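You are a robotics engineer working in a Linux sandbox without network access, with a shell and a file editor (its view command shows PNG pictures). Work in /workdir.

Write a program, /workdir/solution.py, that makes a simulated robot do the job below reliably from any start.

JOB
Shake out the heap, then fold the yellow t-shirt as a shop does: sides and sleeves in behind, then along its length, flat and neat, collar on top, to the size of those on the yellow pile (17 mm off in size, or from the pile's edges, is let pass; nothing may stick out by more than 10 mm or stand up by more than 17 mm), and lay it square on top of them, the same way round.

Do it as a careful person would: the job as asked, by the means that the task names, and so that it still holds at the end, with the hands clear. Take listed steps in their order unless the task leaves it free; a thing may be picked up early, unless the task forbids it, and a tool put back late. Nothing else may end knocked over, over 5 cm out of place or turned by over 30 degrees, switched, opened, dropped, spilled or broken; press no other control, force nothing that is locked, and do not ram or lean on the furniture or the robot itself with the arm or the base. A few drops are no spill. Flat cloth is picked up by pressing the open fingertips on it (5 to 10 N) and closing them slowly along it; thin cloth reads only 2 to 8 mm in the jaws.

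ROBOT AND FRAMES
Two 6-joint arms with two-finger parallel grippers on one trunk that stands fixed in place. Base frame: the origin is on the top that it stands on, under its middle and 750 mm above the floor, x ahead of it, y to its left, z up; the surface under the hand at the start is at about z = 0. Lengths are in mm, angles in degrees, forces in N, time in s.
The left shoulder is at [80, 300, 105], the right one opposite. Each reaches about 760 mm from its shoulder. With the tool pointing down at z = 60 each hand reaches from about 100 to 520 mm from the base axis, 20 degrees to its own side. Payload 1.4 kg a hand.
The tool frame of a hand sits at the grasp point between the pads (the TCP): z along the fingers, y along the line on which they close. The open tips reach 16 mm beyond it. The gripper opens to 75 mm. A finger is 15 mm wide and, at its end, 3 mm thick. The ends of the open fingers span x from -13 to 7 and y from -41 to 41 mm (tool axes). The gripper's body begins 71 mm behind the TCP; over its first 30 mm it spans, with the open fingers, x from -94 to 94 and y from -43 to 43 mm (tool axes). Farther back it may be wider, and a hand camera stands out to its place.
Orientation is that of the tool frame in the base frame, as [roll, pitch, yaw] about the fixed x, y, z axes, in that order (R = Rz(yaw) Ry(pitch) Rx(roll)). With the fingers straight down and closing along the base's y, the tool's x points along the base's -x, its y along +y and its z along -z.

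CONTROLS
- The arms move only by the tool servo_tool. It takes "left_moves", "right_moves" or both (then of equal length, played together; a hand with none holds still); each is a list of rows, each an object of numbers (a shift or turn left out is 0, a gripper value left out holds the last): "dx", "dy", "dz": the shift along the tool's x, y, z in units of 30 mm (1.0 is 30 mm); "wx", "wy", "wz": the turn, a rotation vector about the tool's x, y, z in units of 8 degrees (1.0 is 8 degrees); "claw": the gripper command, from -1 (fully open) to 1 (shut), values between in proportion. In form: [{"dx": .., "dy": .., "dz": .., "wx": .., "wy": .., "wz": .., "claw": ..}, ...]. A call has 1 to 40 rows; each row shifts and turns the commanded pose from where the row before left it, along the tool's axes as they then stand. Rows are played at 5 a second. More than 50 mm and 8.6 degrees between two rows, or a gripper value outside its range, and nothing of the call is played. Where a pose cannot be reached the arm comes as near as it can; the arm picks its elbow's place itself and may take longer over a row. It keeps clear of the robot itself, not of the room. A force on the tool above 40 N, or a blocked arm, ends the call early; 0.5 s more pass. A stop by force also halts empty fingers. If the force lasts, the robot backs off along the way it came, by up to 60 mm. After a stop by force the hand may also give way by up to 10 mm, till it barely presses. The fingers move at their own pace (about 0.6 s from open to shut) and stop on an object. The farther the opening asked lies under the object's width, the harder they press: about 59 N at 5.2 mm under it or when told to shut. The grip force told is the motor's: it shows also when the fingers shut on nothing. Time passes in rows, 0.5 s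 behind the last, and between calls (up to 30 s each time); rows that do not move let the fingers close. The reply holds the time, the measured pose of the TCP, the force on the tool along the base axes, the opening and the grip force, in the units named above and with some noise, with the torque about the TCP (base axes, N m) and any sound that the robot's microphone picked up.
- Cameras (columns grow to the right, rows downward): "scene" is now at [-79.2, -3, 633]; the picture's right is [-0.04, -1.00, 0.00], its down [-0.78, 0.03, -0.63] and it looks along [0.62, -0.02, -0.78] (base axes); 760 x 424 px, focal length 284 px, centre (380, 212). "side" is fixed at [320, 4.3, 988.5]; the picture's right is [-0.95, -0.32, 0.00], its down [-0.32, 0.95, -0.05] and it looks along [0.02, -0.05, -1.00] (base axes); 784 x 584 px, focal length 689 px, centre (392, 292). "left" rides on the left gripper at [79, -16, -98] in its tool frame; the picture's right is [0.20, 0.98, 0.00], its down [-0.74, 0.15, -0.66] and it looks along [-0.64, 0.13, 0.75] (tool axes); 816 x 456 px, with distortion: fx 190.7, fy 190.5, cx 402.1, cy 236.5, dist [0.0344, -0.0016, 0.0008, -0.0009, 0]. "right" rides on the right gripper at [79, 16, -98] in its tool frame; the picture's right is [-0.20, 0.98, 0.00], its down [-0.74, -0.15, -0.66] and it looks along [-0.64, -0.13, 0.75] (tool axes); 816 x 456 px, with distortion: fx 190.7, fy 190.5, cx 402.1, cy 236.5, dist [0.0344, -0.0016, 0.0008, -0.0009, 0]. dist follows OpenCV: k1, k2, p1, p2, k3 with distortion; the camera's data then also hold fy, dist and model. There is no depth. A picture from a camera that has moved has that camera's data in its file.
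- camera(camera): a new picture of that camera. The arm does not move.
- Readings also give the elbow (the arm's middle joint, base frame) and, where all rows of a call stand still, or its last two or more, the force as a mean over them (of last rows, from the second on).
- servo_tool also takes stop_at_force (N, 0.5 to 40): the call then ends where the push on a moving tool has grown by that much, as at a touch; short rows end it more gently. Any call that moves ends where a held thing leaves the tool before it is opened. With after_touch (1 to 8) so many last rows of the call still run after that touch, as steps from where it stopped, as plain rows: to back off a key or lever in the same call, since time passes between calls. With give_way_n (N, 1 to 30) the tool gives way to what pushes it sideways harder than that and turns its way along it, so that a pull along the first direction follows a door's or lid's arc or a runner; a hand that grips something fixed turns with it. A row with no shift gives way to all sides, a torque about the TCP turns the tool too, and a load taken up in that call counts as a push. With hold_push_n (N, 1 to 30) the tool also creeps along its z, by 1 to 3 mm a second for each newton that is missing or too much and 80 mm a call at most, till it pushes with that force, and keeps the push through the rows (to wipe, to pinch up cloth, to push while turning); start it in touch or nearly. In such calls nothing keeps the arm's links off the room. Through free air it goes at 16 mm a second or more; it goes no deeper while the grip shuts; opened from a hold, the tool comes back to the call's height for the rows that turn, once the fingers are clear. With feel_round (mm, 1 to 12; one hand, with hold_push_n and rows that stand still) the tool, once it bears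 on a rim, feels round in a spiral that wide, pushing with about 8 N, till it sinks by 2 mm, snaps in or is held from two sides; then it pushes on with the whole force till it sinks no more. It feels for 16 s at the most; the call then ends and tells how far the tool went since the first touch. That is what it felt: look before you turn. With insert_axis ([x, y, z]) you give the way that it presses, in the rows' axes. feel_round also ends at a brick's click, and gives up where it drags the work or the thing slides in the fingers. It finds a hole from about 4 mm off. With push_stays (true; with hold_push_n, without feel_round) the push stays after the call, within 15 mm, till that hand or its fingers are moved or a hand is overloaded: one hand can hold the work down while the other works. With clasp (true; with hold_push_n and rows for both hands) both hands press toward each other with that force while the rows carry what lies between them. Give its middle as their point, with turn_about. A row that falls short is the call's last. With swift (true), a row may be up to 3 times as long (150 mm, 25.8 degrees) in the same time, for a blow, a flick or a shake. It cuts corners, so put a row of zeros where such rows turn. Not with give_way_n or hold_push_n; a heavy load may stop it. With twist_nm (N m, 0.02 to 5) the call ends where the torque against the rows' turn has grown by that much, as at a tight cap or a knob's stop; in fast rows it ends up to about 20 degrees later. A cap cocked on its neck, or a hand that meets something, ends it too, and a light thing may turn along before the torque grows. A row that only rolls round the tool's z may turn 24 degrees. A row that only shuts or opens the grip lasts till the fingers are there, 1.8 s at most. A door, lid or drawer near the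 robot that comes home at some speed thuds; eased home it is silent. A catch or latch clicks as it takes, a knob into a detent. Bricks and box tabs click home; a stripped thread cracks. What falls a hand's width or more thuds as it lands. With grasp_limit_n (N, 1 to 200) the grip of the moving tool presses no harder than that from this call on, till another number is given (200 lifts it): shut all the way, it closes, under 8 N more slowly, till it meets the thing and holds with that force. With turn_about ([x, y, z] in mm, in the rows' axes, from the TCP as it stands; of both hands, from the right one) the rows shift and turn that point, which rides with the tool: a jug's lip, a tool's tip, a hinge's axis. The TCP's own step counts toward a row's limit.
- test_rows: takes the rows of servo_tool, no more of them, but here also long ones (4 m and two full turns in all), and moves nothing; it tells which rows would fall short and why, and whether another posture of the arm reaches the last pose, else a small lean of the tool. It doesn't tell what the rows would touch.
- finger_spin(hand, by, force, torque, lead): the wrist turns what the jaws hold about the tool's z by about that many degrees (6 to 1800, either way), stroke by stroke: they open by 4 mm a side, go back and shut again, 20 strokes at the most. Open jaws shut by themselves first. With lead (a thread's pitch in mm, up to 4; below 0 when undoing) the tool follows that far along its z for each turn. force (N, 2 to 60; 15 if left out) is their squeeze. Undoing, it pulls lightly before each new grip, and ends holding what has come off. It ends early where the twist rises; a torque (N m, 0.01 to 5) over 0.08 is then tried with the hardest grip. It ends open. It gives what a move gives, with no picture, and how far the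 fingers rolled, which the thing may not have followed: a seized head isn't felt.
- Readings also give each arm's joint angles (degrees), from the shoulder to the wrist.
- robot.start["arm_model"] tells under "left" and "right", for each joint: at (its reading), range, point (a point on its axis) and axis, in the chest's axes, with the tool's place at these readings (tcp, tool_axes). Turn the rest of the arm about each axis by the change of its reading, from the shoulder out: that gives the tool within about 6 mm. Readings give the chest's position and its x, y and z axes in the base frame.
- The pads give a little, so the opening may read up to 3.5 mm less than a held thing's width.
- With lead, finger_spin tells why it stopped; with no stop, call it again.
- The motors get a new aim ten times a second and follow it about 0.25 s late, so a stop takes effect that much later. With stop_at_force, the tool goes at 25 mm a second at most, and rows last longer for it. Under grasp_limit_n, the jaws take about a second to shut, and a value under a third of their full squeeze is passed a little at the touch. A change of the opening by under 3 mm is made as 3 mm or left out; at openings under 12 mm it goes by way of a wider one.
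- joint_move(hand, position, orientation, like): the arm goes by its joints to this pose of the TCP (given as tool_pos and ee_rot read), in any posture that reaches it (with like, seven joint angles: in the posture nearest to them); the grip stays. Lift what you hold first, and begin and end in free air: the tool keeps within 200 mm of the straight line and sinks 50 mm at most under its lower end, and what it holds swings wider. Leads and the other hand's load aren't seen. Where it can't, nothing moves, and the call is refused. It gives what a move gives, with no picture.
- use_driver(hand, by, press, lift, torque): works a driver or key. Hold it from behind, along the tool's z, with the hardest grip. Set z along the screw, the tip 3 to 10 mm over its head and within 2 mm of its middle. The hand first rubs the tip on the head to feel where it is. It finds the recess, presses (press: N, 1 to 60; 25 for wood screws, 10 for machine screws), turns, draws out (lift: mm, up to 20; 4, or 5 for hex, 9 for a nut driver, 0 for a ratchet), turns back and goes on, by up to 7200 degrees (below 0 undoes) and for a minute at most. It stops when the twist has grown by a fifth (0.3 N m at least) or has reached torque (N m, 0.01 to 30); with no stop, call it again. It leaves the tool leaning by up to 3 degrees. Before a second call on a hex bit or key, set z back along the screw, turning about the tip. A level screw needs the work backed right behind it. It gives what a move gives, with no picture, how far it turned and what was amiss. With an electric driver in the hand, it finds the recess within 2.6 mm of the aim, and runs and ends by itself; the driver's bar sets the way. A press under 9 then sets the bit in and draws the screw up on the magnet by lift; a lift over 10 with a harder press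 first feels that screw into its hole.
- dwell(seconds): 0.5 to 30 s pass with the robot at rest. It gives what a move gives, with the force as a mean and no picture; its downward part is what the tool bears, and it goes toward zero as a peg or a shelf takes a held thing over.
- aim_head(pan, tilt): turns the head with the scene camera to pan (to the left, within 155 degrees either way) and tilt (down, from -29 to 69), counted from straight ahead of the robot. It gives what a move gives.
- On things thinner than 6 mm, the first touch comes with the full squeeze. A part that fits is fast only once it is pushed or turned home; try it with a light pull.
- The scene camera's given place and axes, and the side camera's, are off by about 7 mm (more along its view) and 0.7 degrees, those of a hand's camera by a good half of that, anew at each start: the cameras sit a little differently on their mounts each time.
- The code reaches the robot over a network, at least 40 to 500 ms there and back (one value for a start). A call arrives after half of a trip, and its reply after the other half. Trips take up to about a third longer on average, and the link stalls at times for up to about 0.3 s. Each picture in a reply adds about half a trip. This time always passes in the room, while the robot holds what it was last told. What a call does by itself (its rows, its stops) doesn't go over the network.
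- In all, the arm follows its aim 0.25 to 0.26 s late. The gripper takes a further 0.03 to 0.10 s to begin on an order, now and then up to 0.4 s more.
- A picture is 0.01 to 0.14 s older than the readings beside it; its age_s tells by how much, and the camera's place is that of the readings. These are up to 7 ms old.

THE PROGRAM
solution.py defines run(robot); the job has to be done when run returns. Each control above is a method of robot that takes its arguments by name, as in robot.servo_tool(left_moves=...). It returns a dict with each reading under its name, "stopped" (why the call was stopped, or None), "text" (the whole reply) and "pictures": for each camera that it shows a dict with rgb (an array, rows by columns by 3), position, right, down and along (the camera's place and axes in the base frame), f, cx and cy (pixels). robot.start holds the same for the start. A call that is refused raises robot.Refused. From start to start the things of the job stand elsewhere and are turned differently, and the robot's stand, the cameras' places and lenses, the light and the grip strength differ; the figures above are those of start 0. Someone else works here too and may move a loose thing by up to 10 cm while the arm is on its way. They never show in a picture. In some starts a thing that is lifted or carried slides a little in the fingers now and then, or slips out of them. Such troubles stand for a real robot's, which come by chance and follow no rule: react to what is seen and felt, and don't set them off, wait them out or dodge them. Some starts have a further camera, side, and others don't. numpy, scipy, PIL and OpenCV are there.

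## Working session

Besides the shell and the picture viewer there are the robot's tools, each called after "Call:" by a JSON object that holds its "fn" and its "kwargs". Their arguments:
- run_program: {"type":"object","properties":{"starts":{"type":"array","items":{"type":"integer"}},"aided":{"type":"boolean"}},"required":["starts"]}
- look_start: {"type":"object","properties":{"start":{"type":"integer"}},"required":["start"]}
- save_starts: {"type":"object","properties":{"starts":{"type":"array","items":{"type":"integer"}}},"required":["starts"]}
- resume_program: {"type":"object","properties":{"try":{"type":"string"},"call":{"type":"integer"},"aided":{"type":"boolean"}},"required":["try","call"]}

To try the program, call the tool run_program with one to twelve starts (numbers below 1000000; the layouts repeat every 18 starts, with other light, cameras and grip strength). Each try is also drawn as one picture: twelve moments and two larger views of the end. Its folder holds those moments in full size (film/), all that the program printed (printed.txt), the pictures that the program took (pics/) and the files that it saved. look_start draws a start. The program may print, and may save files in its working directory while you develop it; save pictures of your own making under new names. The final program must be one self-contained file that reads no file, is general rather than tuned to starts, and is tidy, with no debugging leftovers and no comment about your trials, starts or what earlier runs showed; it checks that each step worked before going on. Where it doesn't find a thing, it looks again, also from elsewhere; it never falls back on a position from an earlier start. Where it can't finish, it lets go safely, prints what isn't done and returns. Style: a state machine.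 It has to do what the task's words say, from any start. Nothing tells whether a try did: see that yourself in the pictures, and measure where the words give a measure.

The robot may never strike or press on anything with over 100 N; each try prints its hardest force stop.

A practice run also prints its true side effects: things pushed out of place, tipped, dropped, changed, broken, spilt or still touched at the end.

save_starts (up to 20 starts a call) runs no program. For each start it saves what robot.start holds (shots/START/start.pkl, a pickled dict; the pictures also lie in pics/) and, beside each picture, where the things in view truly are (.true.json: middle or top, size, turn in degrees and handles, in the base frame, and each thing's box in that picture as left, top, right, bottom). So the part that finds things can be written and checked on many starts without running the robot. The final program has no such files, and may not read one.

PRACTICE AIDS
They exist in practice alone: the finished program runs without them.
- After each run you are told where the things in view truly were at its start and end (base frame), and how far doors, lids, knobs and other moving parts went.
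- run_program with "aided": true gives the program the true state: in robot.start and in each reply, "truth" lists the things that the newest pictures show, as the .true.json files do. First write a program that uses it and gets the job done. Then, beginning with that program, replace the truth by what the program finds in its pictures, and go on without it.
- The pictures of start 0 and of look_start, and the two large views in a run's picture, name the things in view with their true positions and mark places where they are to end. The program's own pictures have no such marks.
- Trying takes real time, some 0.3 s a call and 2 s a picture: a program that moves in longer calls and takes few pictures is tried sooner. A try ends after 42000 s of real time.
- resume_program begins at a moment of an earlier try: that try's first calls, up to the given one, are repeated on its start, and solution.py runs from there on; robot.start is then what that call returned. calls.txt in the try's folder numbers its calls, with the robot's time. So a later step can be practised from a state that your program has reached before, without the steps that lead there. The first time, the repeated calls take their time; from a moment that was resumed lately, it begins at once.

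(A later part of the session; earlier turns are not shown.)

```bash
cd /workdir && cat src/d_skills.py
```

```text
# ------------------------------------------------------------------ skills

HOVER, RIM_LEAN, ASLANT = 30.0, 16.0, 10.0
# The least openings that fingers read when they are shut on cloth.
ONE_LAYER, TWO_LAYERS, FOUR_LAYERS, EIGHT_LAYERS = 0.1, 1.0, 2.3, 4.4
CAMERA = np.array([79.0, -16.0, -98.0])


class Spot:
    """A place to pinch, as the head's camera sees it, with the hand's attitude and opening.

    The outline round the focus, which lies between the heights, guides the hand. A hand that scoops does not press:
    it skims the table as it shuts, and moves by so much."""

    def __init__(self, xy, att, gap, heights=(4.0,), floor=2.0, focus=None, scoop=None):
        self.xy, self.att, self.gap, self.heights, self.scoop = xy, att, gap, heights, scoop
        self.focus = xy if focus is None else focus
        x, y, z = tool_frame(att[:2], att[2])[2]
        self.touch = floor + 7 * abs(x) + (gap / 2 + 3) * abs(y) - TIP * z


def facing(frame, hand, twist, forward, inward=0.0):
    """A hand's attitude in a frame: turned toward the other hand, its fingertips swung forward and inward."""
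    return np.append(turn2(frame.heading) @ [forward, -SIDE[hand] * inward], frame.heading - SIDE[hand] * twist)


def pitched(frame, hand, inward, pitch):
    """The attitude of a hand that holds an edge which runs across a frame: leaned inward, then pitched about that edge.

    Both hands also lean toward the tray's side, which gives the left one reach and lifts the right one's camera."""
    att = facing(frame, hand, 90, 0, inward + SIDE[hand] * ASLANT)
    return attitude_of(rotation(-pitch * at(direction(frame.heading + 90), 0.0)) @ tool_frame(att[:2], att[2]))


class Skills:
    """Looking, pinching, shaking, laying down and sliding the tray."""

    def __init__(self, robot):
        self.robot, self.arms = robot, Arms(robot)
        self.head = None
        self.edges = []
        self.pile = self.pile_size = self.home = None
        # What a hand's readings have to be more than the true place, sideways and upward.
        self.offset, self.level = {hand: np.zeros(2) for hand in HANDS}, {hand: 0.0 for hand in HANDS}

    # Looking

    def picture(self, camera):
        picture, arms = self.robot.camera(camera=camera)["pictures"][camera], self.arms
        if camera not in HANDS:
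            return View(picture)
        return HandView(picture, arms.tcp(camera), arms.frame(camera), arms.opening(camera))

    def look(self, pan, tilt):
        if self.head != (round(pan), tilt):
            self.head = (round(pan), tilt)
            self.arms.reading = self.robot.aim_head(pan=self.head[0], tilt=tilt)
        return self.picture("scene")

    def look_at_shirt(self, tilt=57, aside=0):
        view = self.look(aside, tilt)
        corners = self.pile.box(*self.pile_size / 2 + 12)
        view.ignore(np.concatenate([raised(corners, 0.0), raised(corners, PILE_TOP)]))
        return view

    def look_at_hanging(self, hands):
        middle = np.mean([self.arms.tcp(hand) for hand in hands], 0)
        return hanging(self.look_at_shirt(45), Frame(middle), (-240.0, 240.0), middle[2])

    def match(self, hand, view, scene, spot):
        """Matches the cloth round a spot in the hand's picture to the head's, and keeps the offset between them."""
        step, reach = 1.5, 24
        wide = raster(*[(-(40 + reach) * step, (40.5 + reach) * step)] * 2, step)
        near, shifts = wide[reach:-reach, reach:-reach], wide[40:-40, 40:-40]
        weight, seen, expected = np.exp(-(near ** 2).sum(-1) / (2 * 33.0 ** 2)), 1.0, 1.0
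        for z in spot.heights:
            points = raised(spot.focus + self.offset[hand] + near, z + self.level[hand])
            weight *= view.covers(points)
            seen = np.minimum(seen, view.plainness(points))
            expected = np.minimum(expected, scene.plainness(raised(spot.focus + wide, z)))
        seen = seen * weight / max(weight.sum(), 1.0)
        score = cv2.matchTemplate(expected.astype(np.float32), seen.astype(np.float32), cv2.TM_CCORR)
        best = np.unravel_index(np.argmax(score - 0.05 * (shifts ** 2).sum(-1) / 20.0 ** 2), score.shape)
        if score[best] < 0.6 or abs(shifts[best]).max() > (reach - 1) * step:
            raise Trouble("the cloth is no longer where it was seen")
        self.offset[hand] = self.offset[hand] - shifts[best]
        return np.linalg.norm(shifts[best])

    def temper_offsets(self):
        """Offsets change from place to place; of those found last, only a moderate part is kept."""
        self.offset = {hand: np.clip(offset, -18, 18) for hand, offset in self.offset.items()}
        self.level = {hand: np.clip(level, -10, 10) for hand, level in self.level.items()}

    def match_all(self, views, scene, spots):
        return max([self.match(hand, views[hand], scene, spot) for hand, spot in spots.items()])

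    # Handling cloth

    def rest(self, hands=HANDS, high=False):
        x, z = (270.0, 400.0) if high else (330.0, 230.0)
        return Leg({hand: self.arms.goal(hand, np.array([x, SIDE[hand] * 320, z])) for hand in hands}, free=True)

    def shifted(self, hands, by, gap=None):
        return {hand: Goal(by=by, gap=gap) for hand in hands}

    def abreast(self, u, half, z, v=0.0, rise=0.0):
        """A leg for both hands to the two sides of a place, the left one raised by as much as the right is lowered."""
        return Leg({hand: self.arms.goal(hand, BASE.point(u, v + side * half, z + side * rise))
                    for hand, side in SIDE.items()})

    def along_hem(self, frame, u, half, z, lean, twist=90.0, **pace):
        """A leg for hands that hold the hem flat between their pads."""
        return Leg({hand: Goal(frame.point(u, side * half, z), facing(frame, hand, twist, lean))
                    for hand, side in SIDE.items()}, **pace)

    def overhang(self, xy):
        """How far places lie beyond the table's edge."""
        return np.max([xy @ normal - offset for normal, offset in self.edges], 0)

    def on_table(self, xy, margin):
        """The nearest place that lies so far inside the table's edges."""
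        for normal, offset in self.edges:
            xy = xy - max(xy @ normal - offset + margin, 0) * normal
        return xy

    def above(self, hand, spot, height):
        """The place that a hand reads when its fingertips are so high over a spot."""
        return at(spot.xy + self.offset[hand], spot.touch + self.level[hand] + height)

    def over(self, spots, height, firm=True, **pace):
        return Leg({hand: Goal(self.above(hand, spot, height), spot.att, spot.gap, firm)
                    for hand, spot in spots.items()}, **pace)

    def press(self, spots):
        """Presses the open fingertips down till they bear, and keeps the level at which they do."""
        arms = self.arms
        give = {hand: np.linalg.norm(spot.xy - shoulder(hand)[:2]) / 22 - 2 if spot.scoop is None else 8.0
                for hand, spot in spots.items()}
        legs = [self.over(spots, 15.0, pace=22)]
        for _ in range(4):
            down = {hand: Goal(self.above(hand, spot, -give[hand]), firm=True) for hand, spot in spots.items()}
            arms.move(legs + [Leg(down, pace=8)])
            self.level.update({hand: arms.tcp(hand)[2] - spot.touch for hand, spot in spots.items()})
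            if all(arms.tcp(hand)[2] - arms.pos[hand][2] > 2 + 0.4 * give[hand] for hand in spots):
                return give
            legs = []
        raise Trouble("the fingertips do not meet the table")

    def hover(self, spots):
        """Brings the hands over their spots; returns the pictures of their cameras."""
        self.arms.move([self.over(spots, HOVER + 45, False, free=True), self.over(spots, HOVER)])
        return {hand: self.picture(hand) for hand in spots}

    def pinch(self, spots, scene):
        """Sets the open fingertips on their spots, undoes the slide that the soft arm makes in pressing, and shuts them."""
        arms, views = self.arms, self.hover(spots)
        self.match_all(views, scene, spots)
        give = self.press(spots)
        if self.match_all(views, scene, spots) > 4.6:
            arms.move([Leg({hand: Goal(at(arms.pos[hand], arms.tcp(hand)[2] + 12), firm=True) for hand in spots})])
            give = self.press(spots)
        settle, shut = {}, {}
        for hand, spot in spots.items():
            sink, scoop = (give[hand], np.zeros(3)) if spot.scoop is None else (0.0, spot.scoop)
            settle[hand] = Goal(by=(arms.pos[hand] - arms.tcp(hand)) * [1, 1, -1] - sink * UP, firm=True)
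            shut[hand] = Goal(by=scoop, gap=15.0, firm=True)
        arms.move([Leg(settle, pace=8), Leg(shut, pace=5), Leg({hand: Goal(gap=0.0, firm=True) for hand in spots})])

    def take(self, find_spots, least=TWO_LAYERS):
        """Looks, pinches the spots that find_spots gives for the picture, and tries anew if the fingers hold too little."""
        self.temper_offsets()
        for tries_left in (2, 1, 0):
            scene = self.look_at_shirt()
            spots = find_spots(scene)
            try:
                self.pinch(spots, scene)
                self.check_grip(spots, least if tries_left else ONE_LAYER)
                return spots
            except Trouble as trouble:
                log('=   retry', trouble)
                if not isinstance(trouble, Blocked):
                    self.offset.update({hand: np.zeros(2) for hand in spots})
                self.let_go(spots)
                if not tries_left:
                    raise

    def spots(self, frame, wishes, gap, play=45.0, swings=None):
        """The spots for hands that are to pinch at (u, v, heading) of a frame, their fingertips swung by so much."""
        places = {hand: frame.place(wish[:2]) for hand, wish in wishes.items()}
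        swings = swings or dict.fromkeys(wishes, (0.0, 0.0))
        atts = self.arms.stance({hand: (places[hand] + self.offset[hand], frame.heading + wish[2], swings[hand])
                                 for hand, wish in wishes.items()}, play)
        return {hand: Spot(places[hand], atts[hand], gap) for hand in wishes}

    def crowding(self, spots):
        """The worst strain on the arms on their way down onto spots."""
        return self.arms.plan([self.over(spots, HOVER + 45, False), self.over(spots, HOVER), self.over(spots, -22.0)])[2]

    def tip_spot(self, hand, shape, way):
        """The spot at which the fingers straddle the tip of the cloth that points farthest in a direction."""
        tip = shape.tip(way)
        inward = shape.inward(tip)
        straight = bearing(radial(hand, tip))
        heading = straight + np.clip(wrap(2 * (bearing(inward) - straight)) / 2, -45, 45)
        return self.spots(BASE, {hand: (*(tip + 18 * inward), heading)}, 42.0)

    def arcs(self, ends, bow):
        """The legs that turn pinched edges over, each on a bow from where it lies to its end, a place and attitude."""
        def on_bow(hand, angle):
            start, (end, att), share = at(self.arms.pos[hand], TIP), ends[hand], (1 - np.cos(angle)) / 2
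            height = bow * np.linalg.norm(end[:2] - start[:2]) / 2
            return Goal(start + (end - start) * share + height * np.sin(angle) * UP,
                        self.arms.att[hand] + (att - self.arms.att[hand]) * share)

        return [Leg({hand: on_bow(hand, angle) for hand in ends}, pace=34)
                for angle in np.radians([25, 55, 90, 125, 155, 180])]

    def check_grip(self, hands, least=ONE_LAYER):
        if min(self.arms.opening(hand) for hand in hands) < least:
            raise Trouble("the fingers hold too little")

    def release(self, hands, gap=30.0, rise=65.0, away=(0.0, 0.0)):
        return [Leg({hand: Goal(gap=gap) for hand in hands}), Leg({hand: Goal(by=at(away, rise)) for hand in hands})]

    def smooth_off(self, heading, hands=HANDS):
        """The legs that let go of an edge which stands in the jaws, and stroke it over in a direction."""
        way = direction(heading)
        return [Leg(self.shifted(hands, at(9 * way, 0.0), 22.0), rows=2),
                Leg(self.shifted(hands, at(22 * way, 14.0)), pace=16), Leg(self.shifted(hands, 55 * UP))]

    def pat(self, hand, places, heading, floor):
        """Pats cloth flat with the open fingertips, which feel for the level at the first of the places."""
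        att = self.arms.stance({hand: (np.mean(places, 0), heading, (0.0, 0.0))}, 20.0)[hand]
        spots = [{hand: Spot(place, att, 44.0, floor=floor)} for place in places]
        self.temper_offsets()
        self.arms.move([self.over(spots[0], 70.0, False, free=True)])
        self.press(spots[0])
        legs = [self.over(spots[0], 42.0, False)]
        for spot in spots[1:]:
            legs += [self.over(spot, 42.0, False), self.over(spot, -7.0, False, pace=25), self.over(spot, 42.0, False)]
        self.arms.move(legs + [self.rest([hand])])

    def shake(self, hands, stroke=100.0, times=2):
        arms = self.arms
        arms.play({hand: [(arms.pos[hand] - drop * UP, arms.att[hand], 0.0) for drop in (stroke, 0.0) * times]
                   for hand in hands}, swift=True)
        self.check_grip(hands)

    def tauten(self, limit, step=20.0):
        """Parts the hands till the cloth between them pulls; returns half of its span."""
        def half(place):
            return (place("left")[1] - place("right")[1]) / 2

        def part(by):
            self.arms.move([Leg({hand: Goal(by=(0.0, side * by, 0.0)) for hand, side in SIDE.items()})])

        while half(self.arms.pos.get) - half(self.arms.tcp) < 7 and half(self.arms.pos.get) < limit:
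            part(step)
        strain = half(self.arms.pos.get) - half(self.arms.tcp)
        if strain > 13:
            part(7 - strain)
        self.check_grip(HANDS)
        return half(self.arms.tcp)

    def holding_hands(self):
        arms = self.arms
        return [hand for hand in HANDS if arms.gap[hand] == 0 and arms.opening(hand) > ONE_LAYER and arms.squeeze(hand) > 1]

    def let_go(self, hands=HANDS):
        """Lowers what is held to the free part of the table, opens the hands and withdraws them."""
        arms = self.arms
        aloft = [hand for hand in self.holding_hands() if hand in hands and arms.pos[hand][2] > 110]
        idle = [hand for hand in hands if hand not in aloft]

        def carried(z):
            shift = self.on_table(np.array([340.0, 70.0]), 150) - np.mean([arms.pos[hand][:2] for hand in aloft], 0)
            return [Leg({hand: arms.goal(hand, at(arms.pos[hand][:2] + shift, z)) for hand in aloft})]

        steps = [lambda: self.release(idle), lambda: [self.rest(idle)]] * bool(idle)
        steps += [lambda: carried(420), lambda: carried(140), lambda: self.release(aloft, 45)[:1],
                  lambda: [self.rest(aloft)]] * bool(aloft)
        for legs in steps:
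            for _ in range(2):
                try:
                    arms.move(legs(), grasp_limit_n=200)
                    break
                except (Trouble, self.robot.Refused):
                    continue
        for hand in hands:
            if arms.gap[hand] > 0 and arms.pos[hand][2] > 200:
                with contextlib.suppress(self.robot.Refused):
                    arms.realign(hand)

    # The tray

    def find_pile(self, top=PILE_TOP):
        """Finds the pile: where it was last, or else anywhere on the table."""
        self.arms.move([self.rest(high=True)])
        pans = [] if self.pile is None else [bearing(self.pile.origin + [80, 0])]
        for pan in pans + [-35, 0, 35, -70, 70]:
            view = self.look(pan, 54)
            guess = pile_guess(view, top)
            if guess is not None and view.covers(raised(guess.box(150, 125), RIM_TOP)).all():
                found = Folded(view, guess, (top - 6, RIM_TOP))
                self.pile = found.frame
                return view, found
        raise Trouble("the yellow pile is not seen")

    def look_from_above(self):
        """A picture of the pile, for which the right hand holds its camera straight over it."""
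        att = facing(self.pile, "right", -90, 30, 13)
        place = at(self.pile.origin, 390) - tool_frame(att[:2], att[2]) @ (CAMERA * [1, -1, 1])
        self.arms.move([Leg({"right": Goal(place, att, 20.0)}), Leg({}, rows=2)])
        return self.picture("right")

    def rim_goal(self, pile, z, out=0.0, gap=None):
        place = pile.point(0, -self.pile_size[1] / 2 - TRAY_MARGIN - out, z)
        att = self.arms.leaned_clear("right", at(place, max(z, 70)), facing(pile, "right", 0, 0, RIM_LEAN),
                                     direction(pile.heading))
        return {"right": Goal(place, att, gap, z < 70)}

    def sight_rim(self):
        """Brings the right hand over the middle of the tray's right rim; returns the pile's frame as that hand reads it."""
        pile, grid = self.pile, raster((-90.0, 0.0), (-60.0, 80.0), 1.0)
        legs = [Leg(self.rim_goal(pile, 150, 10, 22.0))]
        for _ in range(3):
            self.arms.move(legs + [Leg(self.rim_goal(pile, 70, 6))])
            view, rim = self.picture("right"), pile.moved(0, -self.pile_size[1] / 2 - TRAY_MARGIN)
            tray = pieces(view.shows(view.dark, raised(rim.place(grid), RIM_TOP)), 300)
            across = np.percentile(Shape(tray[0], grid).border(1, -1, -90, 0)[:, 1], 70) if tray else -np.inf
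            if across < -55:
                break
            pile, legs = pile.moved(0, across + 2), []
            if abs(across) < 22:
                return pile
        raise Trouble("the tray's rim is not where it was seen")

    def slide_tray(self, target):
        """Takes the tray by the middle of its right rim and slides it till the pile is at the target."""
        arms, pile = self.arms, self.sight_rim()
        target = Frame(target.origin + pile.origin - self.pile.origin, target.heading)
        for aside in (0.0, -6.0, 6.0):
            arms.move([Leg(self.rim_goal(pile, 50, 6 + aside)), Leg(self.rim_goal(pile, 25, 6 + aside), pace=9)])
            if arms.tcp("right")[2] < 33:
                pile, target = pile.moved(0, -aside), target.moved(0, -aside)
                break
            arms.move([Leg(self.shifted(["right"], 28 * UP))])
        else:
            raise Trouble("the fingers do not get down round the tray's rim")
        arms.move([Leg(self.rim_goal(pile, 25, 0, 0.0), rows=2)], grasp_limit_n=25)
        self.check_grip(["right"])
        self.home = self.home or self.pile
        arms.move([Leg(self.rim_goal(target, 26), pace=18)])
        lag = (arms.pos["right"] - arms.tcp("right"))[:2]
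        arms.move([Leg(self.rim_goal(Frame(target.origin + lag, target.heading), 26), pace=12)])
        arms.move([Leg(self.rim_goal(target, 26, 2, 16.0)), Leg(self.rim_goal(target, 60, 10), pace=20),
                   Leg(self.rim_goal(target, 150, 20))], grasp_limit_n=200)
        self.pile = Frame(target.origin - pile.origin + self.pile.origin, target.heading)
```

```bash
cd /workdir && sed -n 1,300p src/e_job.py
```

```text
# ------------------------------------------------------------------ the job

PARKED, BESIDE = (310.0, -395.0), (392.0, -215.0)
ROUNDED_EDGES = (8.0, 6.0)
FOLD_ALLOWANCE, TAPER, CUFF = 7.5, 0.04, 310.0
# Ways to take a corner of the hem, the best first: how far from the hem, the play of the hand's heading, its swing.
CORNER_STANCES = ((0, 20.0, 5), (0, 30.0, 2), (0, 28.0, -3), (20, 25.0, 0), (58, 50.0, 2))
SCOOP_PITCH, SCOOP_GAP, SCOOP_START, SCOOP_END = 32.0, 64.0, -14.0, 28.0
MOST_REGRIPS, MOST_ATTEMPTS, MOST_TROUBLES = 14, 5, 30
LAST_START, TIME_LIMIT = 1700.0, 2400.0
STEPS = ("shaking the heap out", "folding the sides in", "folding the shirt along its length",
         "laying it square on the pile")


class Spoilt(Trouble):
    """The shirt does not lie as a state needs it; it has to be shaken out anew."""


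class Job(Skills):
    """The state machine. A state looks, checks what it finds, acts, and returns the next state."""

    def __init__(self, robot):
        super().__init__(robot)
        self.holder, self.holds_end, self.turned, self.regrips = "left", False, False, 0
        self.half_span, self.drape, self.spreads = 0.0, None, 0
        self.bench = self.hem = self.shirt = self.lean = self.chest = None
        self.sides_open = []
        self.bare = self.on_pile = None
        self.steps_done, self.attempts = 0, 1

    def survey(self):
        """Finds the table's edges, and a frame to fold in, turned no more than it takes to have both cuffs on the table."""
        self.edges = table_edges([self.look(pan, 52) for pan in (45, 0, -45)])
        self.arms.walls = [edge for edge in self.edges if abs(wrap(bearing(edge[0]) - 150)) < 90]
        benches = [Frame((390 + abs(turn), -turn), turn).moved(-390, 0) for turn in (0, -5, 5, -10, 10, -15, 15)]
        self.bench = min(benches, key=lambda bench: max(*self.overhang(bench.place([[400, 235], [400, -235]])), 0))
        return self.park_tray

    def park_tray(self):
        """Slides the tray out of the room that the spread shirt needs."""
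        found = self.find_pile()[1]
        self.pile_size = np.array([found.length, found.width]) + ROUNDED_EDGES
        if self.bench.local(self.pile.box(*self.pile_size / 2 + TRAY_MARGIN))[:, 1].max() < -250:
            return self.grab_heap
        self.slide_tray(self.bench.moved(*PARKED))
        return self.park_tray

    # Shaking out

    def find_heap(self):
        for aside in (15, -25, 55):
            try:
                return lying(self.look_at_shirt(54, aside), BASE, (80, 640), (-480, 640), (55.0,), 4.0).core()
            except Trouble:
                continue
        raise Trouble("the heap is not seen")

    def grab(self, hand, place, heights):
        """Shuts a hand on cloth from above, lower each time till it holds some."""
        arms = self.arms
        for z in heights:
            arms.move([Leg({hand: Goal(gap=OPEN_GAP)}), Leg({hand: arms.goal(hand, at(place, z + 70))}),
                       Leg({hand: arms.goal(hand, at(place, z))}, pace=30), Leg({hand: Goal(gap=15.0)}, rows=3),
                       Leg({hand: Goal(gap=0.0)})])
            if arms.opening(hand) > TWO_LAYERS:
                return
        raise Trouble("the fingers got no hold of the shirt")

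    def grab_heap(self):
        arms = self.arms
        arms.move([self.rest(high=True)])
        place = self.find_heap()
        hand = "left" if place[1] > -130 else "right"
        arms.move([Leg({hand: arms.goal(hand, at(place, 230.0))}), Leg({hand: Goal(gap=OPEN_GAP)})])
        place = place + lying(self.picture(hand), Frame(place), (-190, 190), (-190, 190), (55.0,), 4.0).core()
        self.grab(hand, place, (76.0, 40.0, 4.0))
        self.holder, self.holds_end, self.regrips = hand, False, 0
        return self.hang

    def dangling(self, hands, u, v, z):
        """A leg for the holder, at v on its own side, and for the other hand next to it."""
        places = {hand: (v, z) if hand == self.holder else (v - 130, max(z - 80, 50)) for hand in hands}
        return Leg({hand: self.arms.goal(hand, BASE.point(u, SIDE[self.holder] * v, z))
                    for hand, (v, z) in places.items()})

    def take_lowest(self, hands, keep):
        """Trails the lowest tip of the hanging shirt on the table, and has the hand that is not the holder take it."""
        side, taker = SIDE[self.holder], OTHER[self.holder]
        length = np.clip(self.arms.tcp(self.holder)[2] - self.look_at_hanging(hands).extent(1)[0], 200, 525)
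        keep = keep and length > (390 if len(hands) == 1 else 225)
        start, end = np.array([250.0, -80.0 if len(hands) == 1 else -10.0]), np.array([425.0, 210.0])
        inward = self.on_table(end * [1, side], 70) * [1, side] - end
        start, end = start + inward * [0.1, 1.2], end + inward
        legs = [self.dangling(hands, *start + share * (end - start), max(length + z, 60))
                for share, z in ((0.0, 25), (0.62, -65), (1.0, -200))]
        letting_go = [hand for hand in hands if hand == taker or not keep]
        if not keep:
            legs.append(self.dangling(hands, *end - [15, 10], 70))
        if letting_go:
            legs += self.release(letting_go, 45) + [self.rest(letting_go)]
        self.arms.move(legs)
        self.take(lambda scene: self.tip_spot(taker, lying(scene, BASE, (120, 480), (-220, 220)), (-1, -0.7 * side)))
        self.holder, self.holds_end = taker, True
        return self.stretch if keep else self.hang

    def hang(self):
        """Hangs the shirt from one hand and shakes it. What hangs lowest is a corner of the hem or a cuff."""
        hands, other = [self.holder], OTHER[self.holder]
        self.count_regrip()
        self.arms.move([Leg(self.shifted(hands, 60 * UP)),
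                        Leg({**self.dangling(hands, 330, 40, 220).goals, **self.rest([other]).goals}),
                        self.dangling(hands, 330, 20, 550)])
        self.shake(hands)
        return self.take_lowest(hands, self.holds_end)

    def stretch(self):
        """Pulls the shirt taut between the hands and shakes it."""
        lift = Leg({hand: Goal(by=np.array([0, SIDE[hand] * 25 * (self.arms.pos[OTHER[hand]][2] > 40), 70]))
                    for hand in HANDS if self.arms.pos[hand][2] < 40})
        self.arms.move([lift, self.abreast(380, 130, 240), self.abreast(400, 130, 490)])
        self.half_span = self.tauten(255)
        self.shake(HANDS)
        self.drape = self.look_at_hanging(HANDS)
        return self.choose_regrip

    def count_regrip(self):
        self.regrips += 1
        if self.regrips > MOST_REGRIPS:
            raise Spoilt("the shirt does not come open")

    def choose_regrip(self):
        """Where a whole edge hangs below, both hands take its corners; else one hand takes the lowest tip."""
        drape = self.drape
        self.count_regrip()
        self.turned, self.spreads = False, 0
        if drape.depth > 175 + 3.5 * abs(drape.tilt) and 225 < drape.breadth < 335 and drape.overhang < 45:
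            return self.lay_lower_edge
        apex = drape.tip((0, -1), 10.0)[0]
        if drape.depth < 300 and abs(apex) > 40:
            self.holder = "right" if apex > 0 else "left"
        return self.untwist if drape.depth < 130 and self.half_span < 190 else self.trade

    def untwist(self):
        """One hand lets go of a shirt that is wound round itself."""
        self.arms.move([Leg({OTHER[self.holder]: Goal(gap=45.0)}, rows=3)])
        return self.hang

    def trade(self):
        """The holder keeps its grip, and the other hand gives up its own for the lowest tip."""
        self.arms.move([self.dangling(HANDS, 350, 65, 520)])
        self.shake(HANDS)
        return self.take_lowest(HANDS, True)

    def lay_lower_edge(self):
        """Levels the lower edge of the hanging shirt and trails it onto the table, so that it points to the robot."""
        drape = self.drape
        half, rise = (self.half_span - 14) * direction(-np.clip(drape.tilt, -30, 30))
        v, depth = np.clip(-drape.middle, -50, 50), min(0.8 * drape.depth + 82, 420)
        for near in (232, 256, 280, 304):
            way_down = [self.abreast(u, half, depth + z, v, rise)
                        for u, z in ((near + 20, 75), (near, 28), (near + 100, -18), (450, -55), (455, -125))]
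            if self.arms.plan(way_down[:3])[2] < 0.4:
                break
        log('=   lay from', near)
        self.arms.move(way_down[:2] + [Leg({}, rows=3)] + way_down[2:] + [self.abreast(445, min(half, 165), 58, v)]
                       + self.release(HANDS, 40, 80) + [self.rest()])
        self.hem = Frame((320, 0))
        return self.take_hem

    def turn_over(self):
        """Sets the hem down and swings it round, so far that each hand can take the other's corner."""
        def holding(u, v, z, turn):
            frame = Frame((u, v), turn)
            return Leg({hand: Goal(frame.point(0, SIDE[hand] * 138, z), facing(frame, hand, 80 - 25 * SIDE[hand], 0))
                        for hand in HANDS})

        way_down = ((370, 110, 450, -30), (285, 200, 420, -55), (300, 120, 190, -55), (320, 25, 28, -55))
        swing = [Leg({"left": Goal(BASE.point(u, v, 28), facing(BASE, "left", twist, 0))})
                 for u, v, twist in ((470, -30, 130), (452, -165, 150))]
        self.arms.move([holding(*step) for step in way_down] + self.smooth_off(-75, ["right"])
                       + [self.rest(["right"])])
        self.arms.move(swing + self.smooth_off(-110, ["left"]) + [self.rest()])
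        self.hem, self.turned = Frame((330, -110), 66), True
        return self.take_hem

    def hem_corners(self, scene):
        """The spots on the near edge of the cloth, just inside its corners, at which the fingers close across it."""
        shape = lying(scene, self.hem, (-130, 130), (-250, 250))
        left, right = (shape.tip((-1.7, side)) for side in (1, -1))
        turn = bearing(left - right) - 90
        if np.linalg.norm(left - right) < 200 or abs(turn) > 40:
            raise Spoilt("the hem does not lie open")
        frame = self.hem.moved(*(left + right) / 2, turn)
        shape = lying(scene, frame, (-90, 90), (-260, 260))
        wishes = {}
        for hand in HANDS:
            side = SIDE[hand]
            v = shape.edge(1, side, 10, 36)[0]
            u = shape.edge(0, -1, *sorted([v - 30 * side, v - 6 * side]))[0]
            wishes[hand] = (u + 5, v - 13 * side, -90 * side)
        self.half_span = (wishes["left"][1] - wishes["right"][1]) / 2
        return self.spots(frame, wishes, 34.0)

    def take_hem(self):
        """Shakes the shirt by its near edge, and tells whether that is the hem, with the print toward the robot."""
        self.take(self.hem_corners)
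        log('=   hem half', I(self.half_span))
        if not 118 < self.half_span < 165:
            return self.stretch
        half = self.half_span = max(self.half_span + 4, 140)
        self.arms.move([Leg(self.shifted(HANDS, 70 * UP)), self.along_hem(BASE, 380, half - 8, 240, 45),
                        self.along_hem(BASE, 420, half, 490, 82)])
        self.shake(HANDS)
        self.drape = self.look_at_hanging(HANDS)
        depths, print_depth = self.drape.depths(), self.drape.print_depth()
        whole = np.median(depths) > (350 if print_depth is None else 332) and min(depths) > 230
        if not whole or (print_depth is not None and print_depth < 180):
            return self.choose_regrip
        return self.turn_over if print_depth is None and not self.turned else self.spread

    def spread(self):
        """Draws the shirt out over the table's edge, so that it lies face down with its hem toward the robot."""
        bench, half = self.bench, self.half_span
        dip = [self.along_hem(bench, u, half, z, lean)
               for u, z, lean in ((350, 450, 80), (460, 330, 70), (575, 215, 55), (590, 460, 80))]
        draw = [self.along_hem(bench, 590, half, 440, 78, rows=3), self.along_hem(bench, 244, half, 118, 20, 62),
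                self.along_hem(bench, 128, half - 2, 24, 20, 48, pace=30)]
        self.arms.move(dip + draw + self.release(HANDS, 24, 70) + [self.rest()])
        self.hem, self.spreads = bench.moved(122, 0), self.spreads + 1
        return self.check_spread

    def check_spread(self):
        """The shirt has to lie face down, open and square to the robot, with both sleeves out."""
        shirt = Spread(self.look_at_shirt(), self.hem)
        reach = min(SIDE[hand] * shirt.shape.tip((0, SIDE[hand]))[1] for hand in HANDS) - shirt.half
        log('=   spread', I([shirt.length, shirt.half, *[SIDE[hand] * shirt.shape.tip((0, SIDE[hand]))[1] for hand in HANDS], shirt.frame.heading]), I(shirt.frame.origin))
        self.turned = shirt.shape.print_area < 1500
        if self.turned and shirt.half > 142 and reach > 12 and abs(wrap(shirt.frame.heading - self.bench.heading)) < 7:
            self.shirt, self.sides_open, self.steps_done = shirt.frame, list(HANDS), 1
            return self.fold_side
        if self.spreads > 2:
            raise Spoilt("the shirt does not lie flat")
        return self.take_hem

    # Folding

    def cuff_and_corner(self, scene):
        """The spots on the side that is to be turned in next: at the top of its cuff, and at its corner of the hem.

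        The hands lean so that their outer fingers, which get under the edge, are the lower ones."""
        at_cuff, shirt = self.sides_open[0], self.shirt
        at_hem, side = OTHER[at_cuff], SIDE[at_cuff]
        shape = lying(scene, shirt, (-40, 500), (-290, 290))
        border = shape.border(1, side, 220, 420)
        border = border[self.overhang(shirt.place(border)) < -12]
        if not len(border):
            raise Spoilt("the sleeve does not lie on the table")
        top = border[np.argmax(border @ [0.6, side]), 0]
        u, v = border[np.argmin(abs(border[:, 0] - top + 14))]
        nearest, options = max(22.0, 150 - shirt.place([0, 150 * side])[0]), []
        for farther, play, swing in CORNER_STANCES:
            near = nearest + farther
            corner = shape.edge(1, side, near - 12, near + 18)[0]
            wishes = {at_cuff: (u, v - 8 * side, 0.0), at_hem: (near, corner - 6 * side, 0.0)}
            swings = {at_cuff: 2 * direction(shirt.heading - 90 * side),
                      at_hem: -swing * radial(at_hem, shirt.place([near, corner]))}
            options.append(self.spots(shirt, wishes, 30.0, play, swings))
            if self.crowding(options[-1]) < 0.7:
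                break
        log('=   cuff', I([u, v]), 'near', I([near, play]), [round(self.crowding(o), 1) for o in options])
        return min(options, key=self.crowding)

    def shoulder_excess(self, side):
        """How far the shoulder of a side that is turned in lies outside the pile's width."""
        view = self.look_at_shirt()
        grid = raster((CUFF - 15, CUFF + 75), (0.0, 170.0), 2.0) * [1, side]
        reach = (side * grid[..., 1] * view.shows(view.cloth, raised(self.shirt.place(grid), 8.0))).max(1)
        log('=   side', side, I(reach[::5]))
        return np.percentile(reach, 80) - self.pile_size[1] / 2 - 3

    def fold_side(self):
        """Turns one side in, by its cuff and its corner of the hem together, and draws its shoulder in."""
        at_cuff, ends = self.sides_open[0], {}
        side = SIDE[at_cuff]
        outward = side * direction(self.shirt.heading + 90)
        for hand, spot in self.take(self.cuff_and_corner).items():
            u, v = self.shirt.local(spot.xy)
            flap = side * v - (self.pile_size[1] / 2 + FOLD_ALLOWANCE + TAPER * (u - CUFF))
            place = self.shirt.place([u + 2 * TAPER * flap - 4 * (hand != at_cuff), v - 2 * side * flap])
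            ends[hand] = at(place + self.offset[hand], 28.0), spot.att + at(18 * outward, 0.0)
        self.arms.move(self.arcs(ends, 0.92))
        self.check_grip(HANDS)
        for _ in range(2):
            excess = self.shoulder_excess(side)
            if excess <= 3:
                break
            self.arms.move([Leg(self.shifted([at_cuff], at(-1.7 * min(excess, 16) * outward, 0.0)), pace=20)])
        self.arms.move(self.smooth_off(bearing(-outward)) + [self.rest()])
```

```bash
cd /workdir && sed -n 300,560p src/e_job.py
```

```text
        self.arms.move(self.smooth_off(bearing(-outward)) + [self.rest()])
        self.sides_open.pop(0)
        return self.fold_side if self.sides_open else self.fold_length

    def inside_edges(self, shape, low, high, inset, most_lean):
        """The places across a shape, so far inside its side edges, for two hands that face each other; sets their lean."""
        across = {hand: side * max(side * shape.edge(1, side, low, high)[0] - inset, 60) for hand, side in SIDE.items()}
        apart = across["left"] - across["right"] + min(self.offset["left"][1] - self.offset["right"][1], 0)
        self.lean = np.clip(30 + 0.7 * (68 - apart / 2), 26, most_lean)
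        return across

    def hem_ends(self, scene):
        """The spots on the hem of the strip, in the middle of the sides that are turned in on it."""
        strip = Spread(scene, self.shirt, 8.0)
        log('=   strip', I([strip.length, strip.half, strip.frame.heading]), I(strip.frame.origin), [I([strip.shape.edge(1, side, u, u + 50)[0] for side in (1, -1)]) for u in (10, 110, 210, 320)])
        width = self.pile_size[1]
        if abs(2 * strip.half + 10 - width) > 25 or strip.shape.width(CUFF, CUFF + 50) > width + 26:
            raise Spoilt("the sides are not folded in as they should be")
        self.shirt, self.chest, self.steps_done, spots = strip.frame, strip.shape.width(245, 295), 2, {}
        for hand, v in self.inside_edges(strip.shape, 14, 50, 20.0, 42.0).items():
            u = strip.shape.edge(0, -1, *sorted([v - 24 * SIDE[hand], v]))[0] + 10
            att = attitude(strip.frame.heading - 108 * SIDE[hand], self.lean + 2) + attitude(0.0, 6.0, strip.frame.heading)
            spots[hand] = Spot(strip.frame.place([u, v]), att, 38.0, (4.0, 10.0))
        return spots

    def shoulder_corner(self, hand, frame, guess):
        """Where the shoulder end and the side edge of the strip lie, as a hand that is over them sees it."""
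        side = SIDE[hand]
        shape = lying(self.picture(hand), frame, (guess - 130, guess + 100), sorted([10 * side, 160 * side]),
                      (7.0 + self.level[hand],))
        v = shape.edge(1, side, guess - 110, guess - 60)[0]
        return np.array([shape.edge(0, 1, *sorted([v - 45 * side, v - 15 * side]))[0], v])

    def fold_length(self):
        """Takes the hem, with the sides that are turned in on it, and lays it on the shoulders."""
        spots, arms = self.take(self.hem_ends, FOUR_LAYERS), self.arms
        frames = {hand: Frame(self.shirt.origin + self.offset[hand], self.shirt.heading) for hand in HANDS}
        across = {hand: frames[hand].local(arms.tcp(hand))[1] + 3 * SIDE[hand] for hand in HANDS}
        atts = {hand: facing(self.shirt, hand, 97, 0, self.lean) for hand in HANDS}
        end, skew, shift, wider = 350.0, 0.0, 0.0, 0.0

        def carried(u, z, atts=atts):
            places = {hand: (u + side * skew, across[hand] + shift + side * wider) for hand, side in SIDE.items()}
            return Leg({hand: Goal(frames[hand].point(*places[hand], z + self.level[hand]), atts[hand])
                        for hand in HANDS}, pace=35)

        legs = [carried(16, 60, {hand: spots[hand].att for hand in HANDS}), carried(28, 140), carried(42, 212),
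                carried(130, 208), carried(200, 165), carried(247, 120)]
        for way_on in (((-52, 100), (-24, 72)), ((0, 46),)):
            arms.move(legs)
            self.check_grip(HANDS)
            self.side()
            corners = np.array([self.shoulder_corner(hand, frames[hand], end) for hand in HANDS])
            log('=   corners', I(corners), 'across', I(list(across.values())))
            end, shift = np.clip(corners[:, 0].mean() - 7, 280, 400), np.clip(corners[:, 1].mean(), -22, 22)
            skew = np.clip(0.3 * (corners[0, 0] - corners[1, 0]), -7, 7)
            wider = np.clip((corners[0, 1] - corners[1, 1] - self.chest) / 2 - 2, 0, 6)
            legs = [carried(end + u, z) for u, z in way_on]
        arms.move(legs + self.smooth_off(self.shirt.heading) + [self.rest()])
        self.shirt = self.shirt.moved(end - 80, 0, 180)
        return self.flatten

    def flatten(self):
        """Pats the folded shirt flat, from its middle to its open end."""
        frame = self.shirt = Folded(self.look_at_shirt(), self.shirt, (4.0, 16.0)).frame
        rows = [[frame.place([u, side * v]) for v in (-45, 45)] for u, side in ((35, 1), (-8, -1), (-50, 1), (-90, -1))]
        self.pat("right", np.concatenate(rows), frame.heading + 200, 9.0)
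        return self.check_folded

    def check_folded(self):
        """The folded shirt has to be of the pile's size, with straight sides."""
        folded = Folded(self.look_at_shirt(), self.shirt, (4.0, 16.0))
        misfit = np.array([folded.length, folded.width]) + ROUNDED_EDGES - self.pile_size
        bulge = max(folded.shape.bulge(1, side, -75, 75) for side in (1, -1))
        log('=   bundle', I([folded.length, folded.width, folded.frame.heading]), I(folded.frame.origin), 'misfit', I(misfit), 'bulge', I(bulge))
        if (abs(misfit) > [28, 22]).any() or bulge > 11:
            raise Spoilt("the folded shirt is not neat or not of the pile's size")
        self.shirt, self.steps_done = folded.frame, 3
        return self.fetch_tray

    # Stacking

    def fetch_tray(self):
        """Slides the tray next to the folded shirt, where both hands reach the pile."""
        self.find_pile()
        edge = self.shirt.box(*self.pile_size / 2)[:, 1].min()
        target = Frame((BESIDE[0], min(BESIDE[1], edge - 12 - TRAY_MARGIN - self.pile_size[1] / 2)))
        if self.pile.near(target, 20, 8):
            return self.sight_pile
        self.slide_tray(target)
        return self.fetch_tray

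    def feel_pile(self, hand, bare):
        """Sets a hand's shut fingertips on the bare pile, where the head sees them; keeps that hand's offset there."""
        arms, side, grid = self.arms, SIDE[hand], raster((-70.0, 105.0), (-82.0, 82.0), 1.0)
        place, points = self.pile.place([10, 52 * side]), raised(self.pile.place(grid), PILE_TOP)
        att = arms.leaned_clear(hand, at(place, PILE_TOP + 50), pitched(self.pile, hand, 30, 4), radial(hand, place))
        spots = {hand: Spot(place, att, 0.0, floor=PILE_TOP, scoop=np.zeros(3))}
        for _ in range(3):
            arms.move([self.over(spots, HOVER + 45, False, free=True)])
            self.press(spots)
            view, corner = self.picture("scene"), arms.tcp(hand) + arms.frame(hand) @ [6, 0, TIP]
            arms.move([Leg(self.shifted(spots, 70 * UP))])
            finger = pieces(view.sample(view.light, points) < 0.48 * bare.sample(bare.light, points), 60)
            if not finger:
                raise Trouble("the fingertips are not seen on the pile")
            offset = corner[:2] - self.pile.place(Shape(finger[0], grid).tip((-1, -0.4 * side), 2.0))
            log('=   felt', hand, I(offset), I(self.level[hand]))
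            hidden = np.linalg.norm(offset) > 38
            before, self.offset[hand] = self.offset[hand], np.zeros(2) if hidden else offset
            if np.linalg.norm(self.offset[hand] - before) < 17:
                break
        arms.move([self.rest(spots)])

    def sight_pile(self):
        """Looks at the bare pile from above, and has each hand learn where it reads the pile's top."""
        scene, on_table = self.find_pile()[0], (self.offset, self.level)
        self.bare = Folded(self.look_from_above(), self.pile, (PILE_TOP - 13,))
        self.offset, self.level = dict.fromkeys(HANDS, np.zeros(2)), dict.fromkeys(HANDS, 0.0)
        for hand in HANDS[::-1]:
            self.feel_pile(hand, scene)
        self.on_pile, (self.offset, self.level) = (self.offset, self.level), on_table
        return self.stack

    def fold_ends(self, scene):
        """The spots from which one finger scoops the fold up against the other, which comes down behind it."""
        self.shirt = Folded(scene, self.shirt, (4.0, 16.0)).frame
        frame, spots = self.shirt.moved(0, 0, 180), {}
        shape = lying(scene, frame, (-170, 170), (-150, 150), (5.0, 14.0))
        ahead, down = direction(SCOOP_PITCH)
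        scoop = at((SCOOP_END - SCOOP_START - ahead * SCOOP_GAP / 2) * direction(frame.heading),
                   -down * (SCOOP_GAP / 2 - 10))
        for hand, v in self.inside_edges(shape, -85, -45, 24.0, 32.0).items():
            nose = shape.edge(0, -1, *sorted([v - 20 * SIDE[hand], v + 5 * SIDE[hand]]))[0]
            place = frame.place([nose + SCOOP_START + ahead * SCOOP_GAP / 2 - down * TIP, v])
            spots[hand] = Spot(place, pitched(frame, hand, self.lean, SCOOP_PITCH), SCOOP_GAP, (5.0, 14.0), 0.0,
                               frame.place([nose + 10, v + 8 * SIDE[hand]]), scoop)
            log('=   fold end', I([nose, v]))
        return spots

    def stack(self):
        """Lifts the shirt by its fold, and draws it onto the pile from the collar's end, face up."""
        arms, half = self.arms, self.pile_size[0] / 2
        self.take(self.fold_ends, EIGHT_LAYERS)
        shirt = self.shirt.moved(0, 0, 180)
        across = {hand: shirt.local(arms.tcp(hand)[:2] - self.offset[hand])[1] + 3 * SIDE[hand] for hand in HANDS}
        log('=   across', I(list(across.values())))

        def holding(frame, u, z, pitch, pace=35):
            return Leg({hand: Goal(frame.point(u, across[hand], z) + at(self.offset[hand], self.level[hand]),
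                                   pitched(frame, hand, self.lean, pitch)) for hand in HANDS}, pace=pace)

        lift = [holding(shirt, *step) for step in ((-80, 55, 30, 25), (-10, 165, 30), (15, 275, 45))]
        self.offset, self.level = self.on_pile
        arms.move(lift + [holding(self.pile, -half - 20, 275, 58, 28)])
        self.check_grip(HANDS)
        self.side()
        way_down = ((-half - 15, 245, 52, 18), (-half + 30, 220, 44, 25), (-half + 88, 180, 30, 30),
                    (-half + 148, 122, 16, 30), (half - 40, 82, 12, 15))
        arms.move([holding(self.pile, *step) for step in way_down])
        self.check_grip(HANDS)
        self.side()
        arms.move(self.smooth_off(self.pile.heading) + [self.rest()])
        return self.flatten_stack

    def flatten_stack(self):
        """Pats the shirt flat on the pile."""
        log('=   top', self.top())
        places = ((85, 0), (85, 55), (85, -55), (35, -45), (35, 45), (-15, 45), (-15, -45), (-65, -50), (-65, 50),
                  (100, 55), (100, 0), (100, -55), (60, -45), (60, 45))
        self.pat("right", self.pile.place(places), self.pile.heading + 10, PILE_TOP + 11)
        log('=   top', self.top())
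        self.arms.move([self.rest(high=True)])
        return self.check_stack

    def check_stack(self):
        """Seen from above, the shirt has to lie face up, with its edges over those of the pile."""
        bare = self.bare
        shape = lying(self.look_from_above(), bare.frame, (-170, 170), (-150, 150), (PILE_TOP + 12,), 1.5)
        self.arms.move([self.rest(high=True)])
        if shape.print_area < 0.6 * bare.shape.print_area:
            raise Spoilt("the shirt does not lie face up")
        half_length, half_width = (np.array([bare.length, bare.width]) + ROUNDED_EDGES) / 2
        over = [side * shape.edge(1, side, u, u + 50)[0] - half_width for side in (1, -1) for u in (-85, 45)]
        over += [shape.edge(0, 1, v, v + 50)[0] - half_length for v in (-75, 25)] + [-shape.extent(0)[0] - half_length]
        bulge = max(shape.bulge(1, 1, -75, 75), shape.bulge(1, -1, -75, 75), shape.bulge(0, 1, -60, 60))
        log('=   stacked', 'bare', I([bare.length, bare.width]), 'print', I(shape.marks.mean(0) - bare.shape.marks.mean(0)), 'over', I(over), 'bulge', I(bulge))
        ahead, aside = shape.marks.mean(0) - bare.shape.marks.mean(0)
        if max(over) > 14 or bulge > 10 or not -28 < ahead < 8 or abs(aside) > 24:
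            raise Spoilt("the shirt does not lie square on the pile")
        self.steps_done = 4
        return self.return_tray

    def return_tray(self):
        """Slides the tray back to where it stood."""
        if self.home is not None:
            self.find_pile(STACK_TOP if self.steps_done == len(STEPS) else PILE_TOP)
            if not self.pile.near(self.home, 20, 12):
                self.slide_tray(self.home)
                return self.return_tray
            self.home = None
        return None

    # Starting over

    def clear_pile(self):
        """Lifts the shirt away from the tray or off the pile, and lets it down on the table."""
        self.arms.move([self.rest(high=True)])
        try:
            beside = lying(self.look_at_shirt(), self.pile, (-400, 400), (-400, 500), (15.0,), 4.0, 9000)
            place, heights = self.pile.place(beside.core()), (30.0, 6.0)
        except Trouble:
            place, heights = self.pile.origin, (PILE_TOP + 12, PILE_TOP + 2)
        hand = "left" if place[1] > -60 else "right"
        self.grab(hand, place, heights)
        self.arms.move([Leg({hand: self.arms.goal(hand, at(place, 300))})])
        self.let_go()
        return self.park_tray

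    # Running

    def recover(self, state, trouble, failures):
        """The state to go on from after a trouble."""
        print(f"{state.__name__}: {trouble}")
        shaking = state in (self.hang, self.stretch, self.trade, self.lay_lower_edge, self.turn_over, self.take_hem,
                            self.spread)
        holding = self.holding_hands()
        if shaking and state != self.hang and len(holding) == 1 and not isinstance(trouble, Spoilt):
            self.holder = holding[0]
            return self.untwist
        self.let_go()
        if shaking and not isinstance(trouble, Spoilt):
            return self.park_tray
        repeatable = state not in (self.fold_side, self.fold_length, self.stack) and not isinstance(trouble, Spoilt)
        if repeatable and failures % 3:
            return state
        if state in (self.survey, self.return_tray):
            return None
        self.steps_done, self.attempts = 0, self.attempts + 1
        if self.pile is None or self.attempts > MOST_ATTEMPTS or self.arms.reading["t"] > LAST_START:
            return self.return_tray
        on_tray = state in (self.park_tray, self.fetch_tray, self.sight_pile, self.stack, self.flatten_stack,
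                            self.check_stack)
        return self.clear_pile if on_tray else self.park_tray

    def run(self):
        state, troubles = self.survey, []
        while state is not None and len(troubles) < MOST_TROUBLES and self.arms.reading["t"] < TIME_LIMIT:
            try:
                state = self.step(state)
            except (Trouble, self.robot.Refused) as trouble:
                troubles.append(state)
                state = self.recover(state, trouble, troubles.count(state))
        if state is not None:
            self.let_go()
        undone = STEPS[self.steps_done:] + ("putting the tray back",) * (self.home is not None)
        print("not done: " + ", ".join(undone) if undone else "done: the shirt lies folded on the pile")

    def step(self, state):
        return state()
```

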